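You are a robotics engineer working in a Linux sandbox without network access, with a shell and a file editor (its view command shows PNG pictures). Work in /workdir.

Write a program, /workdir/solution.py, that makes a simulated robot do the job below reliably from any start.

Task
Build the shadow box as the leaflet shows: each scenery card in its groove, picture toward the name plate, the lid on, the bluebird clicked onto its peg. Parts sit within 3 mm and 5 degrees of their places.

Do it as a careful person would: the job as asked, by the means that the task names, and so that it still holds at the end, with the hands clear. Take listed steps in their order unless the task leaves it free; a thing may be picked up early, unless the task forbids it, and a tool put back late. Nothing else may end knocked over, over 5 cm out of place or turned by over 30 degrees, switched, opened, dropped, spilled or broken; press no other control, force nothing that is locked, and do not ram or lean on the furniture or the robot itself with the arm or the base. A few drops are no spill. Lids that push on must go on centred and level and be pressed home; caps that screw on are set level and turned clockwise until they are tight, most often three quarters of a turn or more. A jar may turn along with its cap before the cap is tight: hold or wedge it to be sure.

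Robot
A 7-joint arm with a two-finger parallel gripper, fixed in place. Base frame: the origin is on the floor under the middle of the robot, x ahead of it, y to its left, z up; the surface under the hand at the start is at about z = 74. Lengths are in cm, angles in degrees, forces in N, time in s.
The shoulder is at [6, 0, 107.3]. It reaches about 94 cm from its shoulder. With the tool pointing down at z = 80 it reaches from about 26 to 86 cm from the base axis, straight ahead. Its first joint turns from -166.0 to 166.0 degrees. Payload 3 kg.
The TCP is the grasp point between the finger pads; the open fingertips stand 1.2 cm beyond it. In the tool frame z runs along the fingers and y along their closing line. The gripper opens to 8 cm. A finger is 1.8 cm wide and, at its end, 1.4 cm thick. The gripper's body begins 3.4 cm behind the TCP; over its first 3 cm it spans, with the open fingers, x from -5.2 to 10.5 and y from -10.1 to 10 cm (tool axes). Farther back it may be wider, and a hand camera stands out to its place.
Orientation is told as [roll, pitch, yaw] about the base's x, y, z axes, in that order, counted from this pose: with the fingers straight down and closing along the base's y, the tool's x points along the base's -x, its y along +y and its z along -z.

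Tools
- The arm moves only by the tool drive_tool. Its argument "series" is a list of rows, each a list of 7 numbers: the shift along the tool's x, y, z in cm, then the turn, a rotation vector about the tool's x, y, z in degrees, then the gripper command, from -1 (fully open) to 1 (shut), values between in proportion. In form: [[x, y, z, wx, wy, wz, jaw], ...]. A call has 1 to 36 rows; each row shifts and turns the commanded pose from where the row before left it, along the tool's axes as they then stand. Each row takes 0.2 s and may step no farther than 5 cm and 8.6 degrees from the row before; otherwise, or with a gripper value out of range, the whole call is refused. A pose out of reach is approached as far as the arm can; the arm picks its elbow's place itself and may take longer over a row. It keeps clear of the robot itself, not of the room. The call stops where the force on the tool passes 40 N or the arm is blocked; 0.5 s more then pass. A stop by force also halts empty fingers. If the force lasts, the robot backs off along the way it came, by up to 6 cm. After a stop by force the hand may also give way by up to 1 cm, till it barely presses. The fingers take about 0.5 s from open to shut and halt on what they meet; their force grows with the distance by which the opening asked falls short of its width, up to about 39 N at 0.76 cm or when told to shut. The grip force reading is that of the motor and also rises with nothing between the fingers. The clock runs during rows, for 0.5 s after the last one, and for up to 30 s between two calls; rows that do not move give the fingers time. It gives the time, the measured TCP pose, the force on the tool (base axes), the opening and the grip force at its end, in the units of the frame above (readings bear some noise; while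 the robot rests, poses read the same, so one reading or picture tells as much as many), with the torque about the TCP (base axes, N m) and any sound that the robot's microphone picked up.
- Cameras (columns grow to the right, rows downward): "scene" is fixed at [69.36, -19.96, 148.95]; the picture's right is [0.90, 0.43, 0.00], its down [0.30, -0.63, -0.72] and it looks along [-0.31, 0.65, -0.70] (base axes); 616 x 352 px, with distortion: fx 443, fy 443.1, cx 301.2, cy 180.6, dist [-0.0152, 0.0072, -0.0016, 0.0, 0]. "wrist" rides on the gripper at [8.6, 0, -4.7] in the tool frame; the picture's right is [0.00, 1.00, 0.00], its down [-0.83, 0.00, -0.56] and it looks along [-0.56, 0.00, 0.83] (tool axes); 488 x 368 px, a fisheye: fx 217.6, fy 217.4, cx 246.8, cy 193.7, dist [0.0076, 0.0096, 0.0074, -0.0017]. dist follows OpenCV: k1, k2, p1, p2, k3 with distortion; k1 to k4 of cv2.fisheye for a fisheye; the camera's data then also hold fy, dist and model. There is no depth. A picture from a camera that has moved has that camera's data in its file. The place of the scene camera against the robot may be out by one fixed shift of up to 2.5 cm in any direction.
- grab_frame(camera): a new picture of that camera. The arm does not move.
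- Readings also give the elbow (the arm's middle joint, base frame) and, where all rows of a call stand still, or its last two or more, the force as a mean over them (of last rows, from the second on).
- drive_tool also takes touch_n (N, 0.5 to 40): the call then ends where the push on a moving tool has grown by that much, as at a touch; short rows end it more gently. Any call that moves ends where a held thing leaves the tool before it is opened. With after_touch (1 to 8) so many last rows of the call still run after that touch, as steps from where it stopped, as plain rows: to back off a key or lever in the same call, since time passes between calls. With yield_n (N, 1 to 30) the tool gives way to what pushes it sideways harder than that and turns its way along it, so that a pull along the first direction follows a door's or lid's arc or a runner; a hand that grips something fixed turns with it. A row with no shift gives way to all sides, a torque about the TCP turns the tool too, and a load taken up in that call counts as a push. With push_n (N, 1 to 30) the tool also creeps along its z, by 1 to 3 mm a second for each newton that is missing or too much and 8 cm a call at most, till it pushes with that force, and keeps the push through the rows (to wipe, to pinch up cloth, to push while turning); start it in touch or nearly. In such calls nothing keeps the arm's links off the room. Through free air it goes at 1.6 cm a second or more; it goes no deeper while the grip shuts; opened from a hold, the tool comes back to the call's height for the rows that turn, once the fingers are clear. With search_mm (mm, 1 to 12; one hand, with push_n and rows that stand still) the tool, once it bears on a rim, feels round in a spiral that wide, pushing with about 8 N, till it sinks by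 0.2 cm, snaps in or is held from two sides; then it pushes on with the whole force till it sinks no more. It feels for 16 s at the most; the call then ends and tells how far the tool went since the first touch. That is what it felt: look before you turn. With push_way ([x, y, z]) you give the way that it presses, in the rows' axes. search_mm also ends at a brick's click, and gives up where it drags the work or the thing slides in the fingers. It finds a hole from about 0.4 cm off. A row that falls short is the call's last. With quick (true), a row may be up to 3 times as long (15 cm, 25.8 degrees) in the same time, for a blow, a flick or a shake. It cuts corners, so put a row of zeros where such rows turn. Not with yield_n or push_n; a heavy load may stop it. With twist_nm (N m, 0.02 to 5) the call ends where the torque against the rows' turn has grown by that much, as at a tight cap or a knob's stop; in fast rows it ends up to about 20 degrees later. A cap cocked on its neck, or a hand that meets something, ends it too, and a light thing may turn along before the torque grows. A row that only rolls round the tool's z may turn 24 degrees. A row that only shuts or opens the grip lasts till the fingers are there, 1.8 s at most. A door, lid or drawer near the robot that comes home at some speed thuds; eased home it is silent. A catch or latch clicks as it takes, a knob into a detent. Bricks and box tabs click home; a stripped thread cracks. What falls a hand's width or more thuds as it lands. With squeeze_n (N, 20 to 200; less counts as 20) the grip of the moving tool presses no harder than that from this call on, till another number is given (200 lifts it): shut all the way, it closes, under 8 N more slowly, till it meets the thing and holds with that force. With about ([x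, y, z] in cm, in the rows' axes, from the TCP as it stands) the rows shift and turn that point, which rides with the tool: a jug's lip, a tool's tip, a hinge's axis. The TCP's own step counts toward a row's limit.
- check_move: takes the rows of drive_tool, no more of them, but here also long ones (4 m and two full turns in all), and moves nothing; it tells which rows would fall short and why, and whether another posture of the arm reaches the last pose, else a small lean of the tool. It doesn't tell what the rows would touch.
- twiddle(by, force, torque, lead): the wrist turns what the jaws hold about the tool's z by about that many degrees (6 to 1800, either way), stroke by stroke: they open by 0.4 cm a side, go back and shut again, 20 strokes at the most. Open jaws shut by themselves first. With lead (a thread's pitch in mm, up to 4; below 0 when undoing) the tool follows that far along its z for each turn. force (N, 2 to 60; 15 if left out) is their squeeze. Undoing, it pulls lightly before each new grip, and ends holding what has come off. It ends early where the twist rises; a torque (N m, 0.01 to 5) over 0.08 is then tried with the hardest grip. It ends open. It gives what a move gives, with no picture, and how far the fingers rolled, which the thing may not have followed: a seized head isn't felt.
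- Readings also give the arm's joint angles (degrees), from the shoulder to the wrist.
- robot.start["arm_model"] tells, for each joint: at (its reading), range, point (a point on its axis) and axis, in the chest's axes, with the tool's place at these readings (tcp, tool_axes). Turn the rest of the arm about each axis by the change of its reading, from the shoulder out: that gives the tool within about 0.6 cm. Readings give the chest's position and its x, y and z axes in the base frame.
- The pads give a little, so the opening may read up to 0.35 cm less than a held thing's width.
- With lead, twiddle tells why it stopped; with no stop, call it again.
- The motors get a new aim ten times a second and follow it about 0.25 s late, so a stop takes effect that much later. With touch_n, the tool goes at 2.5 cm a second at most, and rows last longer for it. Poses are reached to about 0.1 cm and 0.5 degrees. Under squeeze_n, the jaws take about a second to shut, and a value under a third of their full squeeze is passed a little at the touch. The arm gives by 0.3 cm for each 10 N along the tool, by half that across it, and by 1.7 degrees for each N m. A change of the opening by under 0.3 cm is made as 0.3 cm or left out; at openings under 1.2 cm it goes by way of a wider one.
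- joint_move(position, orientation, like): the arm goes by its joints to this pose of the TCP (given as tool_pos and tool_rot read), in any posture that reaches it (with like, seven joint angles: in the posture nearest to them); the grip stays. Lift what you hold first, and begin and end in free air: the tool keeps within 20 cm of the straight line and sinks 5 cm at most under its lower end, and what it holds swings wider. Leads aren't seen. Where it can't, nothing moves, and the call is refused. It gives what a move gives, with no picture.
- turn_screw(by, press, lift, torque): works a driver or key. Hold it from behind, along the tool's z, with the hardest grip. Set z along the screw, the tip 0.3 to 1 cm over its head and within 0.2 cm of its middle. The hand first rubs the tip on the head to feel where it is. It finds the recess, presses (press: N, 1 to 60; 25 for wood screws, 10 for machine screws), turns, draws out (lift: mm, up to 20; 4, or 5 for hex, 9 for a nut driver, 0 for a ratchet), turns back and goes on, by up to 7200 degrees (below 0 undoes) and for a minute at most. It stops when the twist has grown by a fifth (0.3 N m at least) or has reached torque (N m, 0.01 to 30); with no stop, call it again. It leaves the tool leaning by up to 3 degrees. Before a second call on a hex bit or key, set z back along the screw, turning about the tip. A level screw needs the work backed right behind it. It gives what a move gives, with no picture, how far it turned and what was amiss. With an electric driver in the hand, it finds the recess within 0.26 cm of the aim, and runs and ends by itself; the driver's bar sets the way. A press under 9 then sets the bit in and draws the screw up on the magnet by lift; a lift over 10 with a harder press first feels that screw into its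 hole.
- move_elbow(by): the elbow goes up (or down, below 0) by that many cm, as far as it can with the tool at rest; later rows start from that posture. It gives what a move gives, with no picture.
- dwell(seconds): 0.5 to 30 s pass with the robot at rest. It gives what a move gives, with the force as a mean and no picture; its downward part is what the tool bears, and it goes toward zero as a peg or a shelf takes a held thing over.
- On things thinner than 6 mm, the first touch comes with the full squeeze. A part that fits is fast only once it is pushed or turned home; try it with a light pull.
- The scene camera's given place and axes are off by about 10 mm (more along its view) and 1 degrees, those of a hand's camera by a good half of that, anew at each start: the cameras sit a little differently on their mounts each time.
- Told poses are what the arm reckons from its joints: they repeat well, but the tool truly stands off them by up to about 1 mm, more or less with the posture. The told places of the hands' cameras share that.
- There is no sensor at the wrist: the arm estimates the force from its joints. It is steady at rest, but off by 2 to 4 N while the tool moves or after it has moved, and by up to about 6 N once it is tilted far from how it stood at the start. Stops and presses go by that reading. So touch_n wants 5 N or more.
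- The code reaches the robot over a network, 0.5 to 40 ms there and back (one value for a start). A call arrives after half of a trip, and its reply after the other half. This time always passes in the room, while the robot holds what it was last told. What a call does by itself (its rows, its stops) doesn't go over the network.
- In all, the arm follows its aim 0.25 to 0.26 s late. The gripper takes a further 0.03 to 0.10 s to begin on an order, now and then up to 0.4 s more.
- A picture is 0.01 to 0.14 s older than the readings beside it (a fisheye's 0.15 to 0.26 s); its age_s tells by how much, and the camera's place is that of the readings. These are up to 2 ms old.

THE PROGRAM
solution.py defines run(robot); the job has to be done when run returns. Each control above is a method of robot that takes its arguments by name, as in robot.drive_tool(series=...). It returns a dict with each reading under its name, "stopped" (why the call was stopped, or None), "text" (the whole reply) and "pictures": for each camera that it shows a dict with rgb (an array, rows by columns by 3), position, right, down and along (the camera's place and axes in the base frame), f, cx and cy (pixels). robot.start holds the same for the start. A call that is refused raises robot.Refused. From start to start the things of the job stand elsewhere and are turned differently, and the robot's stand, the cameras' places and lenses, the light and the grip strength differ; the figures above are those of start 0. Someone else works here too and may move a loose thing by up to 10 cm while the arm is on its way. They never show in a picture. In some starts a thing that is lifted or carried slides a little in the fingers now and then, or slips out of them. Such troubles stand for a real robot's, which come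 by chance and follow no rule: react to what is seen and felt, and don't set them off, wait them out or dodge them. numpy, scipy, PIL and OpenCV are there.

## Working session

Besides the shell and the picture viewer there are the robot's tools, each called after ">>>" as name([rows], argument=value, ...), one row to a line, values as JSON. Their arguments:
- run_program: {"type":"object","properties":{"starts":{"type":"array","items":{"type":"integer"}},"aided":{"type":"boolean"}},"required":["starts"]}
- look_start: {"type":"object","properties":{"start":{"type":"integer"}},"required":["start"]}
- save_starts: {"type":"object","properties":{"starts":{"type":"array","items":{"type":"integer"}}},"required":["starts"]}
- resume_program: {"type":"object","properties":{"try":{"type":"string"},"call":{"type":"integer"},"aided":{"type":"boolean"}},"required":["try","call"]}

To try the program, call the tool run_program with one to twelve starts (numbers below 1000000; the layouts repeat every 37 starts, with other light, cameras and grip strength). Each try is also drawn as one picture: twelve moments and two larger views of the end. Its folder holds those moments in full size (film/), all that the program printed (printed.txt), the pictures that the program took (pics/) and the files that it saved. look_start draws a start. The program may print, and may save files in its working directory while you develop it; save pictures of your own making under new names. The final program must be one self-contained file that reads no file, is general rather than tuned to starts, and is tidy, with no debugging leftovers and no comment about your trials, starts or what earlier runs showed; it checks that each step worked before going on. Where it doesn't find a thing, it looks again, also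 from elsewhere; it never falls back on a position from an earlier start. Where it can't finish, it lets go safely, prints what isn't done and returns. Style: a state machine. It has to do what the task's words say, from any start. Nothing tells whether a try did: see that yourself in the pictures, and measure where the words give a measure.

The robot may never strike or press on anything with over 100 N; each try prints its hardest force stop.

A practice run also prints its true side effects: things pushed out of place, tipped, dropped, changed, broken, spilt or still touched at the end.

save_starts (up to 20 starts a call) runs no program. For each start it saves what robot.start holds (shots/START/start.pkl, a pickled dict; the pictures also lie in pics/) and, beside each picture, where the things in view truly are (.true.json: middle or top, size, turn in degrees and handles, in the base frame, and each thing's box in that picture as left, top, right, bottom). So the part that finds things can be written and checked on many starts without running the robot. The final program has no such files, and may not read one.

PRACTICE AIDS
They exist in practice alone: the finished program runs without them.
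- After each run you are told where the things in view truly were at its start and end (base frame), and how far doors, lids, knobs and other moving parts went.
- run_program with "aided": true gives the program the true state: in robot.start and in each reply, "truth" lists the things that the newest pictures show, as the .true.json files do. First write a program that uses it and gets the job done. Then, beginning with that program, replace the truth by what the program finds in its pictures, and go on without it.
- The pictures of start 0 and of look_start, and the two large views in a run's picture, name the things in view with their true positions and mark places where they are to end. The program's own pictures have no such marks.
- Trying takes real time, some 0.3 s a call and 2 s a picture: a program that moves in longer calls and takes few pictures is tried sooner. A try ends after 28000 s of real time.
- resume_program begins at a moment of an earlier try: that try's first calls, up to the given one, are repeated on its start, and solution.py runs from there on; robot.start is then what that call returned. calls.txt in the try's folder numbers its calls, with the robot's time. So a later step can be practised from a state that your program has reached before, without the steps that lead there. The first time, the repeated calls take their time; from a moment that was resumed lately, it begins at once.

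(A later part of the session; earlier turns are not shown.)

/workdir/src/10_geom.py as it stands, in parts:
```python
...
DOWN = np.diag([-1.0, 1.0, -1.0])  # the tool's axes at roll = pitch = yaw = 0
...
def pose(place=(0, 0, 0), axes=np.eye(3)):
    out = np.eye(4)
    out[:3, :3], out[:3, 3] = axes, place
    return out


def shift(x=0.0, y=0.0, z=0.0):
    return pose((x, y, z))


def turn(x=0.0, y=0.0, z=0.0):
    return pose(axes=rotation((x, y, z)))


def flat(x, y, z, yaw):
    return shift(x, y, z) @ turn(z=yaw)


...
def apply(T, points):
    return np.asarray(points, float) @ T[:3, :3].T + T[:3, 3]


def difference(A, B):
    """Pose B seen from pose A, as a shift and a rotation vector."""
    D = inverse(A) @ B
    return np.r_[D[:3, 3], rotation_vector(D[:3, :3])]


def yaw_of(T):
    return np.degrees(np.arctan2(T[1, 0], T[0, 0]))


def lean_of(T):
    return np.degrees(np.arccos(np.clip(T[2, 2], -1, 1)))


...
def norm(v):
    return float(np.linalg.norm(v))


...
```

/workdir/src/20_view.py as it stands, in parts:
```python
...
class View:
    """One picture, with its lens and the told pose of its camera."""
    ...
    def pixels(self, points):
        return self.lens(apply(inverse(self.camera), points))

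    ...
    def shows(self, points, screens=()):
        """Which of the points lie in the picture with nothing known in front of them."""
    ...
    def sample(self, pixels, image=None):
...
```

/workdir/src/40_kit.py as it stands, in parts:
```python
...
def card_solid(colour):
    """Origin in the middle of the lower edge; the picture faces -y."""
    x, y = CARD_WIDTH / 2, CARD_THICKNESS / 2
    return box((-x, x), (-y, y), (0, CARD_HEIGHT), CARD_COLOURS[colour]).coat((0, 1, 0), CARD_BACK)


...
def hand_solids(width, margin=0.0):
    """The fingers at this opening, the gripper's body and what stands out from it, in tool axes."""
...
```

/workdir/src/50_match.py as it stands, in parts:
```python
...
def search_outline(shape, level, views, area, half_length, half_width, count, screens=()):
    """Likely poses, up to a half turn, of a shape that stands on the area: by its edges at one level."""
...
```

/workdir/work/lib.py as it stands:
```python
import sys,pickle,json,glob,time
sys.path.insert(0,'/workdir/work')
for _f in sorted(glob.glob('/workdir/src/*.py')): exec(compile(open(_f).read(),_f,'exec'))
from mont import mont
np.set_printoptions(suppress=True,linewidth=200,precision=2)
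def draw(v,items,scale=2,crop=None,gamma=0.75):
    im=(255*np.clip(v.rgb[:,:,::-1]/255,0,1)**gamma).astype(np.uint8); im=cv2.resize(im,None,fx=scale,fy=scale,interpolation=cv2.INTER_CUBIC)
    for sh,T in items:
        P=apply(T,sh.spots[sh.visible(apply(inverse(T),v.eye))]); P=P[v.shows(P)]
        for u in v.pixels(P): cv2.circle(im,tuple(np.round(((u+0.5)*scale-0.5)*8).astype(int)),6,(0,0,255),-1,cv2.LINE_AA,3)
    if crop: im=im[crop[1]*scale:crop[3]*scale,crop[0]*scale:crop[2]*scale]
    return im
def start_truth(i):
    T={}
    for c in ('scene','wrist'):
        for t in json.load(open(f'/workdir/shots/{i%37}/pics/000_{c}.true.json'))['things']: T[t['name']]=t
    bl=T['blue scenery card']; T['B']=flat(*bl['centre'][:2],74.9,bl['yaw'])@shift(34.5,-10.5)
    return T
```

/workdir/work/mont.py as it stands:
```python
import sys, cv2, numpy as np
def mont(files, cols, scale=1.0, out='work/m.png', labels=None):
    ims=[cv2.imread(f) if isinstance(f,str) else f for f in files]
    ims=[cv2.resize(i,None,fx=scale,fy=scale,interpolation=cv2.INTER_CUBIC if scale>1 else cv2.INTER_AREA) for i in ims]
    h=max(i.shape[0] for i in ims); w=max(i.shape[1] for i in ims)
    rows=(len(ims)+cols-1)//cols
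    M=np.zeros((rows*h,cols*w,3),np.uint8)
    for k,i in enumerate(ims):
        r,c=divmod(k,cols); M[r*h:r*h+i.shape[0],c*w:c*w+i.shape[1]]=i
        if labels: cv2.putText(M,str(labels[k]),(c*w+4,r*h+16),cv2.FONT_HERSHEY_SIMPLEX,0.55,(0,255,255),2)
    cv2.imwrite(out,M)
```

```bash
cd /workdir/work; cat > t2.py <<'E'
from lib import *
S=pickle.load(open('/workdir/runs/006_start35/shots.pkl','rb'))
def tool(s): r=s['reading']; return pose(r['tool_pos'],Rotation.from_euler('xyz',r['tool_rot'],degrees=True).as_matrix()@DOWN)
def view(i,g=1.0):
    v=View(S[i],g); v.screens=[(hand_solids(S[i]['reading']['width'],0.3),tool(S[i]))]; return v
def show(n,s): T=s.pose; print(n,T[:3,3].round(2),'yaw %.2f lean %.2f score %.2f n %d'%(yaw_of(T),lean_of(T),s.score,s.count))
if __name__=='__main__':
    B0=flat(41.6,31.7,74.9,-45)
    t=time.time()
    for d in [(0,0,0),(2,1,3),(-3,2,-4),(4,-3,6),(0,0,180)]:
        s=fit(BOARD,B0@flat(d[0],d[1],0,d[2]),[view(0)],(5,5,.01,.01,.01,8),(14,10,7,5,3,2)); show(f'board {d}',s)
    print(time.time()-t)
    t=time.time()
    for i in (0,9,13,15):
        c=search_outline(FRAME,FRAME_HEIGHT,[view(i)],B0@shift(5,0),20,18,3)
        print(i,[(T[:2,3].round(1),round(yaw_of(T))) for T in c],time.time()-t)
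        ss=[fit(ROUGH_FRAME,T@turn(z=a),[view(i)],(1,1,.5,.5,.5,4),(5,3,2)) for T in c for a in (0,180)]
        for s in ss: show('  ',s)
        print(time.time()-t)
    vs=[view(i) for i in range(9,17)]
    s=fit(FRAME,flat(44.1,38.8,74.9,-45)@shift(0,.9),vs,(1,1,1,1,1,3),(8,5,3,2,2),mount_leeway=(.7,.7,.7,.7,.7,.7)); show('cal',s); print(difference(np.eye(4),vs[0].mount).round(3),time.time()-t)
    pickle.dump(vs[0].mount,open('m35.pkl','wb'))
    for v in vs: show('  1',fit(FRAME,s.pose,[v],(1,1,1,1,1,3),(3,2,2)))
    mont([draw(v,[(FRAME,s.pose)]) for v in vs[:4]],2,0.8,'a.png')
E
python3 t2.py
```

```text
board (0, 0, 0) [41.78 31.09 74.89] yaw -44.49 lean 0.00 score 0.48 n 631
board (2, 1, 3) [41.79 31.08 74.89] yaw -44.49 lean 0.00 score 0.47 n 631
board (-3, 2, -4) [43.59 32.59 74.9 ] yaw -49.69 lean 0.00 score 0.20 n 698
board (4, -3, 6) [38.9  28.66 74.9 ] yaw -39.08 lean 0.00 score 0.24 n 494
board (0, 0, 180) [41.15 31.44 74.9 ] yaw 135.77 lean 0.00 score 0.20 n 712
0.25301027297973633
0 [(array([42.7, 32.5]), -45), (array([41.2, 31.1]), -45), (array([44.2, 34. ]), -45)] 0.3064138889312744
   [42.8  32.27 74.22] yaw -44.79 lean 0.19 score 0.80 n 524
   [42.79 32.28 74.23] yaw 135.22 lean 0.17 score 0.75 n 521
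   [41.09 30.6  74.3 ] yaw -44.75 lean 0.07 score 0.59 n 531
   [41.09 30.6  74.3 ] yaw 135.25 lean 0.10 score 0.59 n 533
   [44.43 34.   74.31] yaw -44.65 lean 0.04 score 0.56 n 603
   [44.45 34.02 74.31] yaw 135.29 lean 0.08 score 0.58 n 588
0.4462440013885498
9 [(array([53.1, 31.1]), 120), (array([45.9, 40.8]), -45), (array([47.6, 42.5]), -45)] 0.7130887508392334
   [53.21 31.03 74.9 ] yaw 118.90 lean 0.07 score 0.16 n 356
   [53.15 31.03 74.91] yaw -61.01 lean 0.22 score 0.18 n 374
   [46.11 41.02 74.13] yaw -44.11 lean 0.22 score 0.67 n 588
   [46.11 41.02 74.12] yaw 135.88 lean 0.25 score 0.68 n 588
   [47.78 42.74 74.11] yaw -44.10 lean 0.26 score 0.57 n 614
   [47.8  42.76 74.12] yaw 135.92 lean 0.13 score 0.59 n 603
0.8471040725708008
13 [(array([38.3, 38.3]), 45), (array([44.6, 39.1]), -45), (array([50.4, 28.3]), 126)] 1.1105117797851562
   [38.35 38.25 75.03] yaw 44.48 lean 0.56 score 0.20 n 519
   [38.36 38.31 74.97] yaw -135.21 lean 0.27 score 0.19 n 514
   [44.98 39.23 74.13] yaw -44.28 lean 0.26 score 0.84 n 589
   [44.98 39.23 74.13] yaw 135.71 lean 0.26 score 0.77 n 575
   [50.33 28.31 74.75] yaw 125.90 lean 0.36 score 0.19 n 524
   [50.34 28.32 74.76] yaw -54.12 lean 0.28 score 0.18 n 541
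1.2463665008544922
15 [(array([45.9, 39.1]), -45), (array([47.2, 40.8]), -42), (array([44.4, 37.6]), -39)] 1.5153324604034424
   [45.78 38.81 75.05] yaw -44.37 lean 0.45 score 0.30 n 471
   [45.75 38.78 75.04] yaw 135.50 lean 0.41 score 0.28 n 473
   [46.81 41.23 74.48] yaw -42.24 lean 0.21 score 0.39 n 517
   [46.8  41.22 74.48] yaw 137.63 lean 0.26 score 0.40 n 495
   [44.06 37.53 74.72] yaw -39.01 lean 0.21 score 0.31 n 466
   [44.13 37.49 74.81] yaw 141.25 lean 0.38 score 0.32 n 466
1.6421129703521729
cal [44.82 39.31 74.86] yaw -44.86 lean 0.11 score 0.86 n 11463
[ 0.23  0.36 -0.64  0.02 -0.16  0.66] 2.2495434284210205
  1 [44.79 39.3  74.85] yaw -44.84 lean 0.25 score 0.86 n 1632
  1 [44.82 39.32 74.88] yaw -44.87 lean 0.13 score 0.91 n 1277
  1 [44.82 39.33 74.85] yaw -44.85 lean 0.09 score 0.89 n 1599
  1 [44.85 39.29 74.87] yaw -44.86 lean 0.23 score 0.81 n 1723
  1 [44.82 39.34 74.87] yaw -44.89 lean 0.02 score 0.85 n 1500
  1 [44.79 39.33 74.85] yaw -44.87 lean 0.14 score 0.85 n 1318
  1 [44.82 39.34 74.87] yaw -44.89 lean 0.02 score 0.90 n 1201
  1 [44.85 39.28 74.87] yaw -44.91 lean 0.22 score 0.88 n 1207
```

```bash
cd /workdir/work; cat > t3.py <<'E'
from lib import *
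st=pickle.load(open('/workdir/shots/29/start.pkl','rb'))
print(st.keys()); print(st['arm_model'])
for i in range(37):
    T=start_truth(i); s=pickle.load(open(f'/workdir/shots/{i}/start.pkl','rb'))
    j=s['arm_model']['joints'][0]['point'] if 'joints' in s['arm_model'] else None
    print(i,j,[round(norm(np.array(T[c+' scenery card']['centre'][:2])-[6,0]),1) for c in CARDS],[round(norm(np.array(T[c]['centre'][:2])-[6,0]),1) for c in ('shadow box frame','shadow box lid','wooden bluebird')])
E
python3 t3.py
```

```text
dict_keys(['stopped', 'text', 'time_s', 'tool_pos', 'tool_rot', 'contact_force', 'moment', 'width', 'grasp_force', 'joint angles', 'elbow', 'chest position', 'chest axes', 'pictures', 'arm_model'])
{'at': [33.81, -31.46, 0.48, 143.38, 0.26, 68.05, 34.14], 'range': [[-164.0, 164.0], [-99.0, 99.0], [-164.0, 164.0], [6.0, 174.0], [-164.0, 164.0], [-33.0, 179.0], [-209.0, 119.0]], 'point': [[6.0, 0.0, 0.0], [6.0, 0.0, 0.0], [-7.7, -9.18, 26.96], [-1.89, -5.2, 31.26], [30.13, 16.54, 24.57], [30.13, 16.54, 24.57], [37.41, 21.48, 13.88]], 'axis': [[0.0, 0.0, 1.0], [-0.5565, 0.8309, 0.0], [-0.4336, -0.2904, 0.853], [-0.5624, 0.8268, -0.0044], [0.768, 0.5204, -0.3735], [-0.561, 0.8278, -0.0001], [0.0004, 0.0001, -1.0]], 'slides': [False, False, False, False, False, False, False], 'tcp': [37.42, 21.48, 3.88], 'tool_axes': [[-1.0, 0.0003, -0.0004], [0.0003, 1.0, 0.0001], [0.0004, 0.0001, -1.0]]}
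0 None [71.5, 51.8, 59.9, 64.9, 45.3, 65.6, 58.1] [51.9, 60.7, 40.6]
1 None [81.2, 60.8, 70.0, 73.4, 54.8, 75.5, 66.9] [66.1, 59.4, 50.6]
2 None [80.0, 59.7, 69.1, 72.2, 53.6, 74.5, 65.6] [62.4, 57.9, 62.8]
3 None [81.2, 61.6, 69.2, 74.6, 55.0, 75.1, 67.9] [55.8, 53.6, 68.6]
4 None [80.1, 59.6, 69.3, 71.8, 53.6, 74.6, 65.4] [56.1, 52.8, 60.6]
5 None [81.3, 61.6, 69.4, 74.8, 55.1, 75.2, 67.9] [52.7, 67.1, 65.9]
6 None [76.2, 57.2, 63.9, 70.7, 50.4, 69.9, 63.6] [53.4, 59.4, 60.8]
7 None [76.0, 56.3, 64.2, 69.5, 49.8, 70.0, 62.7] [56.2, 56.8, 54.6]
8 None [83.7, 62.8, 73.3, 74.6, 57.2, 78.4, 68.4] [58.0, 52.6, 57.5]
9 None [84.3, 63.3, 74.5, 74.6, 57.9, 79.3, 68.7] [57.1, 54.2, 36.4]
10 None [86.3, 67.0, 74.2, 80.1, 60.3, 80.2, 73.3] [64.8, 77.2, 60.8]
11 None [85.2, 66.3, 72.8, 79.6, 59.5, 79.0, 72.8] [67.0, 72.3, 60.8]
12 None [74.2, 55.3, 61.8, 68.9, 48.5, 67.8, 61.9] [55.2, 73.5, 48.5]
13 None [86.7, 66.8, 75.1, 79.7, 60.4, 80.8, 72.9] [68.9, 58.9, 74.1]
14 None [75.4, 56.4, 63.2, 69.9, 49.6, 69.2, 62.9] [53.2, 63.2, 68.0]
15 None [72.9, 52.7, 61.6, 65.5, 46.4, 67.1, 58.8] [51.5, 50.0, 52.1]
16 None [82.9, 62.2, 72.0, 74.6, 56.3, 77.3, 68.1] [48.0, 60.6, 44.5]
17 None [71.8, 51.7, 60.4, 64.5, 45.4, 66.0, 57.9] [41.4, 51.5, 35.9]
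18 None [72.7, 52.7, 61.3, 65.6, 46.4, 66.9, 58.8] [51.0, 44.6, 36.7]
19 None [69.6, 50.2, 57.6, 63.5, 43.6, 63.4, 56.6] [51.4, 45.3, 60.7]
20 None [76.4, 56.7, 64.7, 69.9, 50.2, 70.4, 63.1] [56.5, 64.0, 51.0]
21 None [82.8, 62.8, 71.1, 75.6, 56.4, 76.9, 68.9] [60.6, 60.0, 63.1]
22 None [78.8, 59.6, 66.7, 73.0, 52.9, 72.7, 66.1] [60.4, 64.8, 51.3]
23 None [84.5, 65.7, 72.0, 79.2, 58.9, 78.1, 72.2] [70.9, 71.3, 57.8]
24 None [79.9, 59.4, 69.1, 71.8, 53.4, 74.4, 65.3] [56.3, 56.8, 42.1]
25 None [69.2, 49.7, 57.3, 63.1, 43.1, 63.1, 56.2] [41.8, 56.8, 47.2]
26 None [81.9, 60.9, 72.0, 72.4, 55.5, 76.8, 66.4] [55.3, 53.2, 58.4]
27 None [83.7, 63.6, 72.2, 76.2, 57.3, 77.8, 69.7] [61.6, 68.2, 49.8]
28 None [68.0, 48.8, 55.9, 62.3, 42.2, 61.9, 55.4] [50.0, 62.5, 55.0]
29 None [83.4, 65.3, 70.6, 79.0, 58.3, 76.9, 72.0] [64.2, 73.7, 63.1]
30 None [76.2, 56.8, 64.2, 70.1, 50.2, 70.2, 63.2] [57.2, 60.2, 42.2]
31 None [82.6, 63.9, 70.1, 77.4, 57.1, 76.3, 70.4] [59.9, 65.9, 68.9]
32 None [79.8, 60.3, 67.8, 73.5, 53.7, 73.7, 66.7] [59.5, 64.0, 51.9]
33 None [83.1, 62.8, 71.8, 75.4, 56.6, 77.3, 68.8] [51.8, 61.5, 49.8]
34 None [75.6, 57.6, 62.8, 71.4, 50.7, 69.2, 64.3] [61.7, 71.4, 65.1]
35 None [66.2, 46.8, 54.3, 60.2, 40.2, 60.2, 53.2] [48.2, 54.9, 57.5]
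36 None [79.7, 59.5, 68.4, 72.1, 53.2, 74.0, 65.5] [53.4, 61.0, 45.5]
```

```bash
cd /workdir/work
cat > t4.py <<'E'
from t2 import *
M=pickle.load(open('m35.pkl','rb'))
def V(i):
    v=view(i); v.mount=M; return v
B=fit(BOARD,flat(41.6,31.7,74.9,-45),[V(i) for i in (0,36,17,23)],(2,2,.3,.2,.2,3),(7,5,3,2)); show('board',B); B=B.pose
v=V(0); g=np.stack(np.meshgrid(np.arange(-40,40,1.),np.arange(-14,14,1.),0.),-1).reshape(-1,3); P=apply(B,g); print(np.median(v.sample(v.pixels(P[v.shows(P)])),0))
names=dict(zip(['blue','yellow','teal','green','red','purple','brown'],STANDS))
tr={t['name']:t for t in S[35]['truth']}; tr.update({t['name']:t for t in S[36]['truth']})
ims=[]
for c,(x,y) in names.items():
    scr=[([card_solid(o)],B@shift(*names[o])) for o in names if o!=c]
    for idx in ([(32,33),(34,35),(31,)] if x>-20 else [(37,38),(39,40),(36,)]):
        vs=[V(i) for i in idx]
        s=fit(CARD_SHAPES[c],B@shift(x+0.4,y-0.2),vs,(1,.3,.1,3,.2,1),(6,4,3,2,2),scr)
        print(c,idx,difference(B@shift(x,y),s.pose).round(2),round(s.score,2),s.count)
L=flat(57.8,18.3,74.9,-45)
for idx in [(17,),(18,),(20,),(22,),(17,18,19,20,21,22)]: show(f'lid {idx}',fit(LID,L,[V(i) for i in idx],(1,1,.5,2,2,4),(6,4,3,2,2)))
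for i in (0,17,20,9): print([(T[:2,3].round(1),round(yaw_of(T))) for T in search_outline(LID,LID_TOP,[V(i)],B@shift(20,0),30,20,3)])
Bd=flat(63.6,-1.3,75.85,41)@turn(x=99)@shift(z=-1.85)
for idx in [(23,),(25,),(26,),(29,),(23,24,25,26,27,28,29,30)]:
    s=fit(BIRD,Bd,[V(i) for i in idx],(1,1,1,8,8,8),(8,6,4,3,2,2)); show(f'bird {idx}',s)
def crop(v,T):
    u=v.pixels(apply(T,[0,0,1.85])).astype(int); return draw(v,[(BIRD,T)],4,(max(u[0]-55,0),max(u[1]-55,0),u[0]+55,u[1]+55))
mont([crop(V(i),s.pose) for i in range(23,31)],4,0.8,'a.png')
E
python3 t4.py
```

```text
board [41.55 31.57 74.89] yaw -45.16 lean 0.14 score 0.60 n 1704
[93.65 94.85 88.19]
blue (37, 38) [ 0.02 -0.09 -0.09 -0.7  -0.01 -0.11] 0.86 504
blue (39, 40) [ 0.04  0.01 -0.13 -0.31 -0.01 -0.11] 0.84 481
blue (36,) [ 0.04 -0.11 -0.04 -0.73 -0.06 -0.01] 0.91 252
yellow (37, 38) [ 0.01 -0.09 -0.   -0.65 -0.04 -0.17] 0.96 504
yellow (39, 40) [ 0.05 -0.   -0.07 -0.24 -0.06 -0.18] 0.93 504
yellow (36,) [-0.09 -0.25  0.01 -1.41  0.07 -0.07] 0.95 252
teal (37, 38) [ 0.01 -0.03 -0.01 -0.28 -0.04 -0.25] 0.93 504
teal (39, 40) [ 0.05 -0.21 -0.09 -1.29 -0.06 -0.17] 0.72 504
teal (36,) [-0.   -0.03  0.01 -0.24 -0.02 -0.25] 0.95 252
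green (32, 33) [ 0.09  0.04 -0.02 -0.24 -0.1  -0.15] 0.94 504
green (34, 35) [ 0.    0.03 -0.17 -0.43  0.03 -0.06] 0.76 470
green (31,) [ 0.1   0.01  0.   -0.41 -0.04 -0.08] 0.95 252
red (32, 33) [ 0.06  0.04  0.02  2.31 -0.08 -0.18] 0.92 504
red (34, 35) [ 0.03  0.07 -0.06  2.67 -0.2  -0.33] 0.91 504
red (31,) [ 0.11 -0.35  0.01  0.11 -0.07 -0.27] 0.92 249
purple (32, 33) [ 0.05  0.    0.   -0.3  -0.16 -0.24] 0.86 504
purple (34, 35) [ 0.06 -0.12 -0.1  -0.74 -0.12 -0.17] 0.8 504
purple (31,) [ 0.07  0.01  0.02 -0.26 -0.12 -0.33] 0.89 252
brown (32, 33) [ 0.02  0.02  0.06  1.69 -0.11 -0.31] 0.83 504
brown (34, 35) [-0.03 -0.06  0.05  1.41 -0.04 -0.02] 0.87 502
brown (31,) [ 0.05  0.    0.02  1.84 -0.07 -0.31] 0.82 252
lid (17,) [57.83 18.18 74.89] yaw -45.39 lean 0.10 score 0.97 n 566
lid (18,) [57.76 18.17 74.88] yaw -45.28 lean 0.31 score 0.96 n 572
lid (20,) [57.86 18.17 74.89] yaw -45.38 lean 0.27 score 0.92 n 551
lid (22,) [57.84 18.21 74.85] yaw -45.39 lean 0.18 score 0.92 n 569
lid (17, 18, 19, 20, 21, 22) [57.81 18.17 74.92] yaw -45.31 lean 0.40 score 0.89 n 3339
[(array([57.9, 18.1]), -45), (array([51.6, 24.1]), -45), (array([56.2, 19.4]), -45)]
[(array([57.9, 18.1]), -45), (array([52.8, 23.2]), -45), (array([63., 13.]), -45)]
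[(array([57.9, 18.1]), -45), (array([52.8, 23.2]), -45), (array([56.4, 19.6]), -45)]
[(array([57.9, 18.1]), -45), (array([52.8, 23.2]), -45), (array([56.4, 19.6]), -45)]
bird (23,) [62.27 -0.02 76.14] yaw 40.56 lean 97.95 score 0.88 n 301
bird (25,) [62.24 -0.05 76.2 ] yaw 41.04 lean 99.68 score 0.77 n 323
bird (26,) [62.31 -0.07 76.12] yaw 40.97 lean 98.97 score 0.89 n 303
bird (29,) [62.28 -0.1  76.2 ] yaw 40.91 lean 99.20 score 0.85 n 257
bird (23, 24, 25, 26, 27, 28, 29, 30) [62.28 -0.06 76.2 ] yaw 40.83 lean 99.00 score 0.70 n 2327
```

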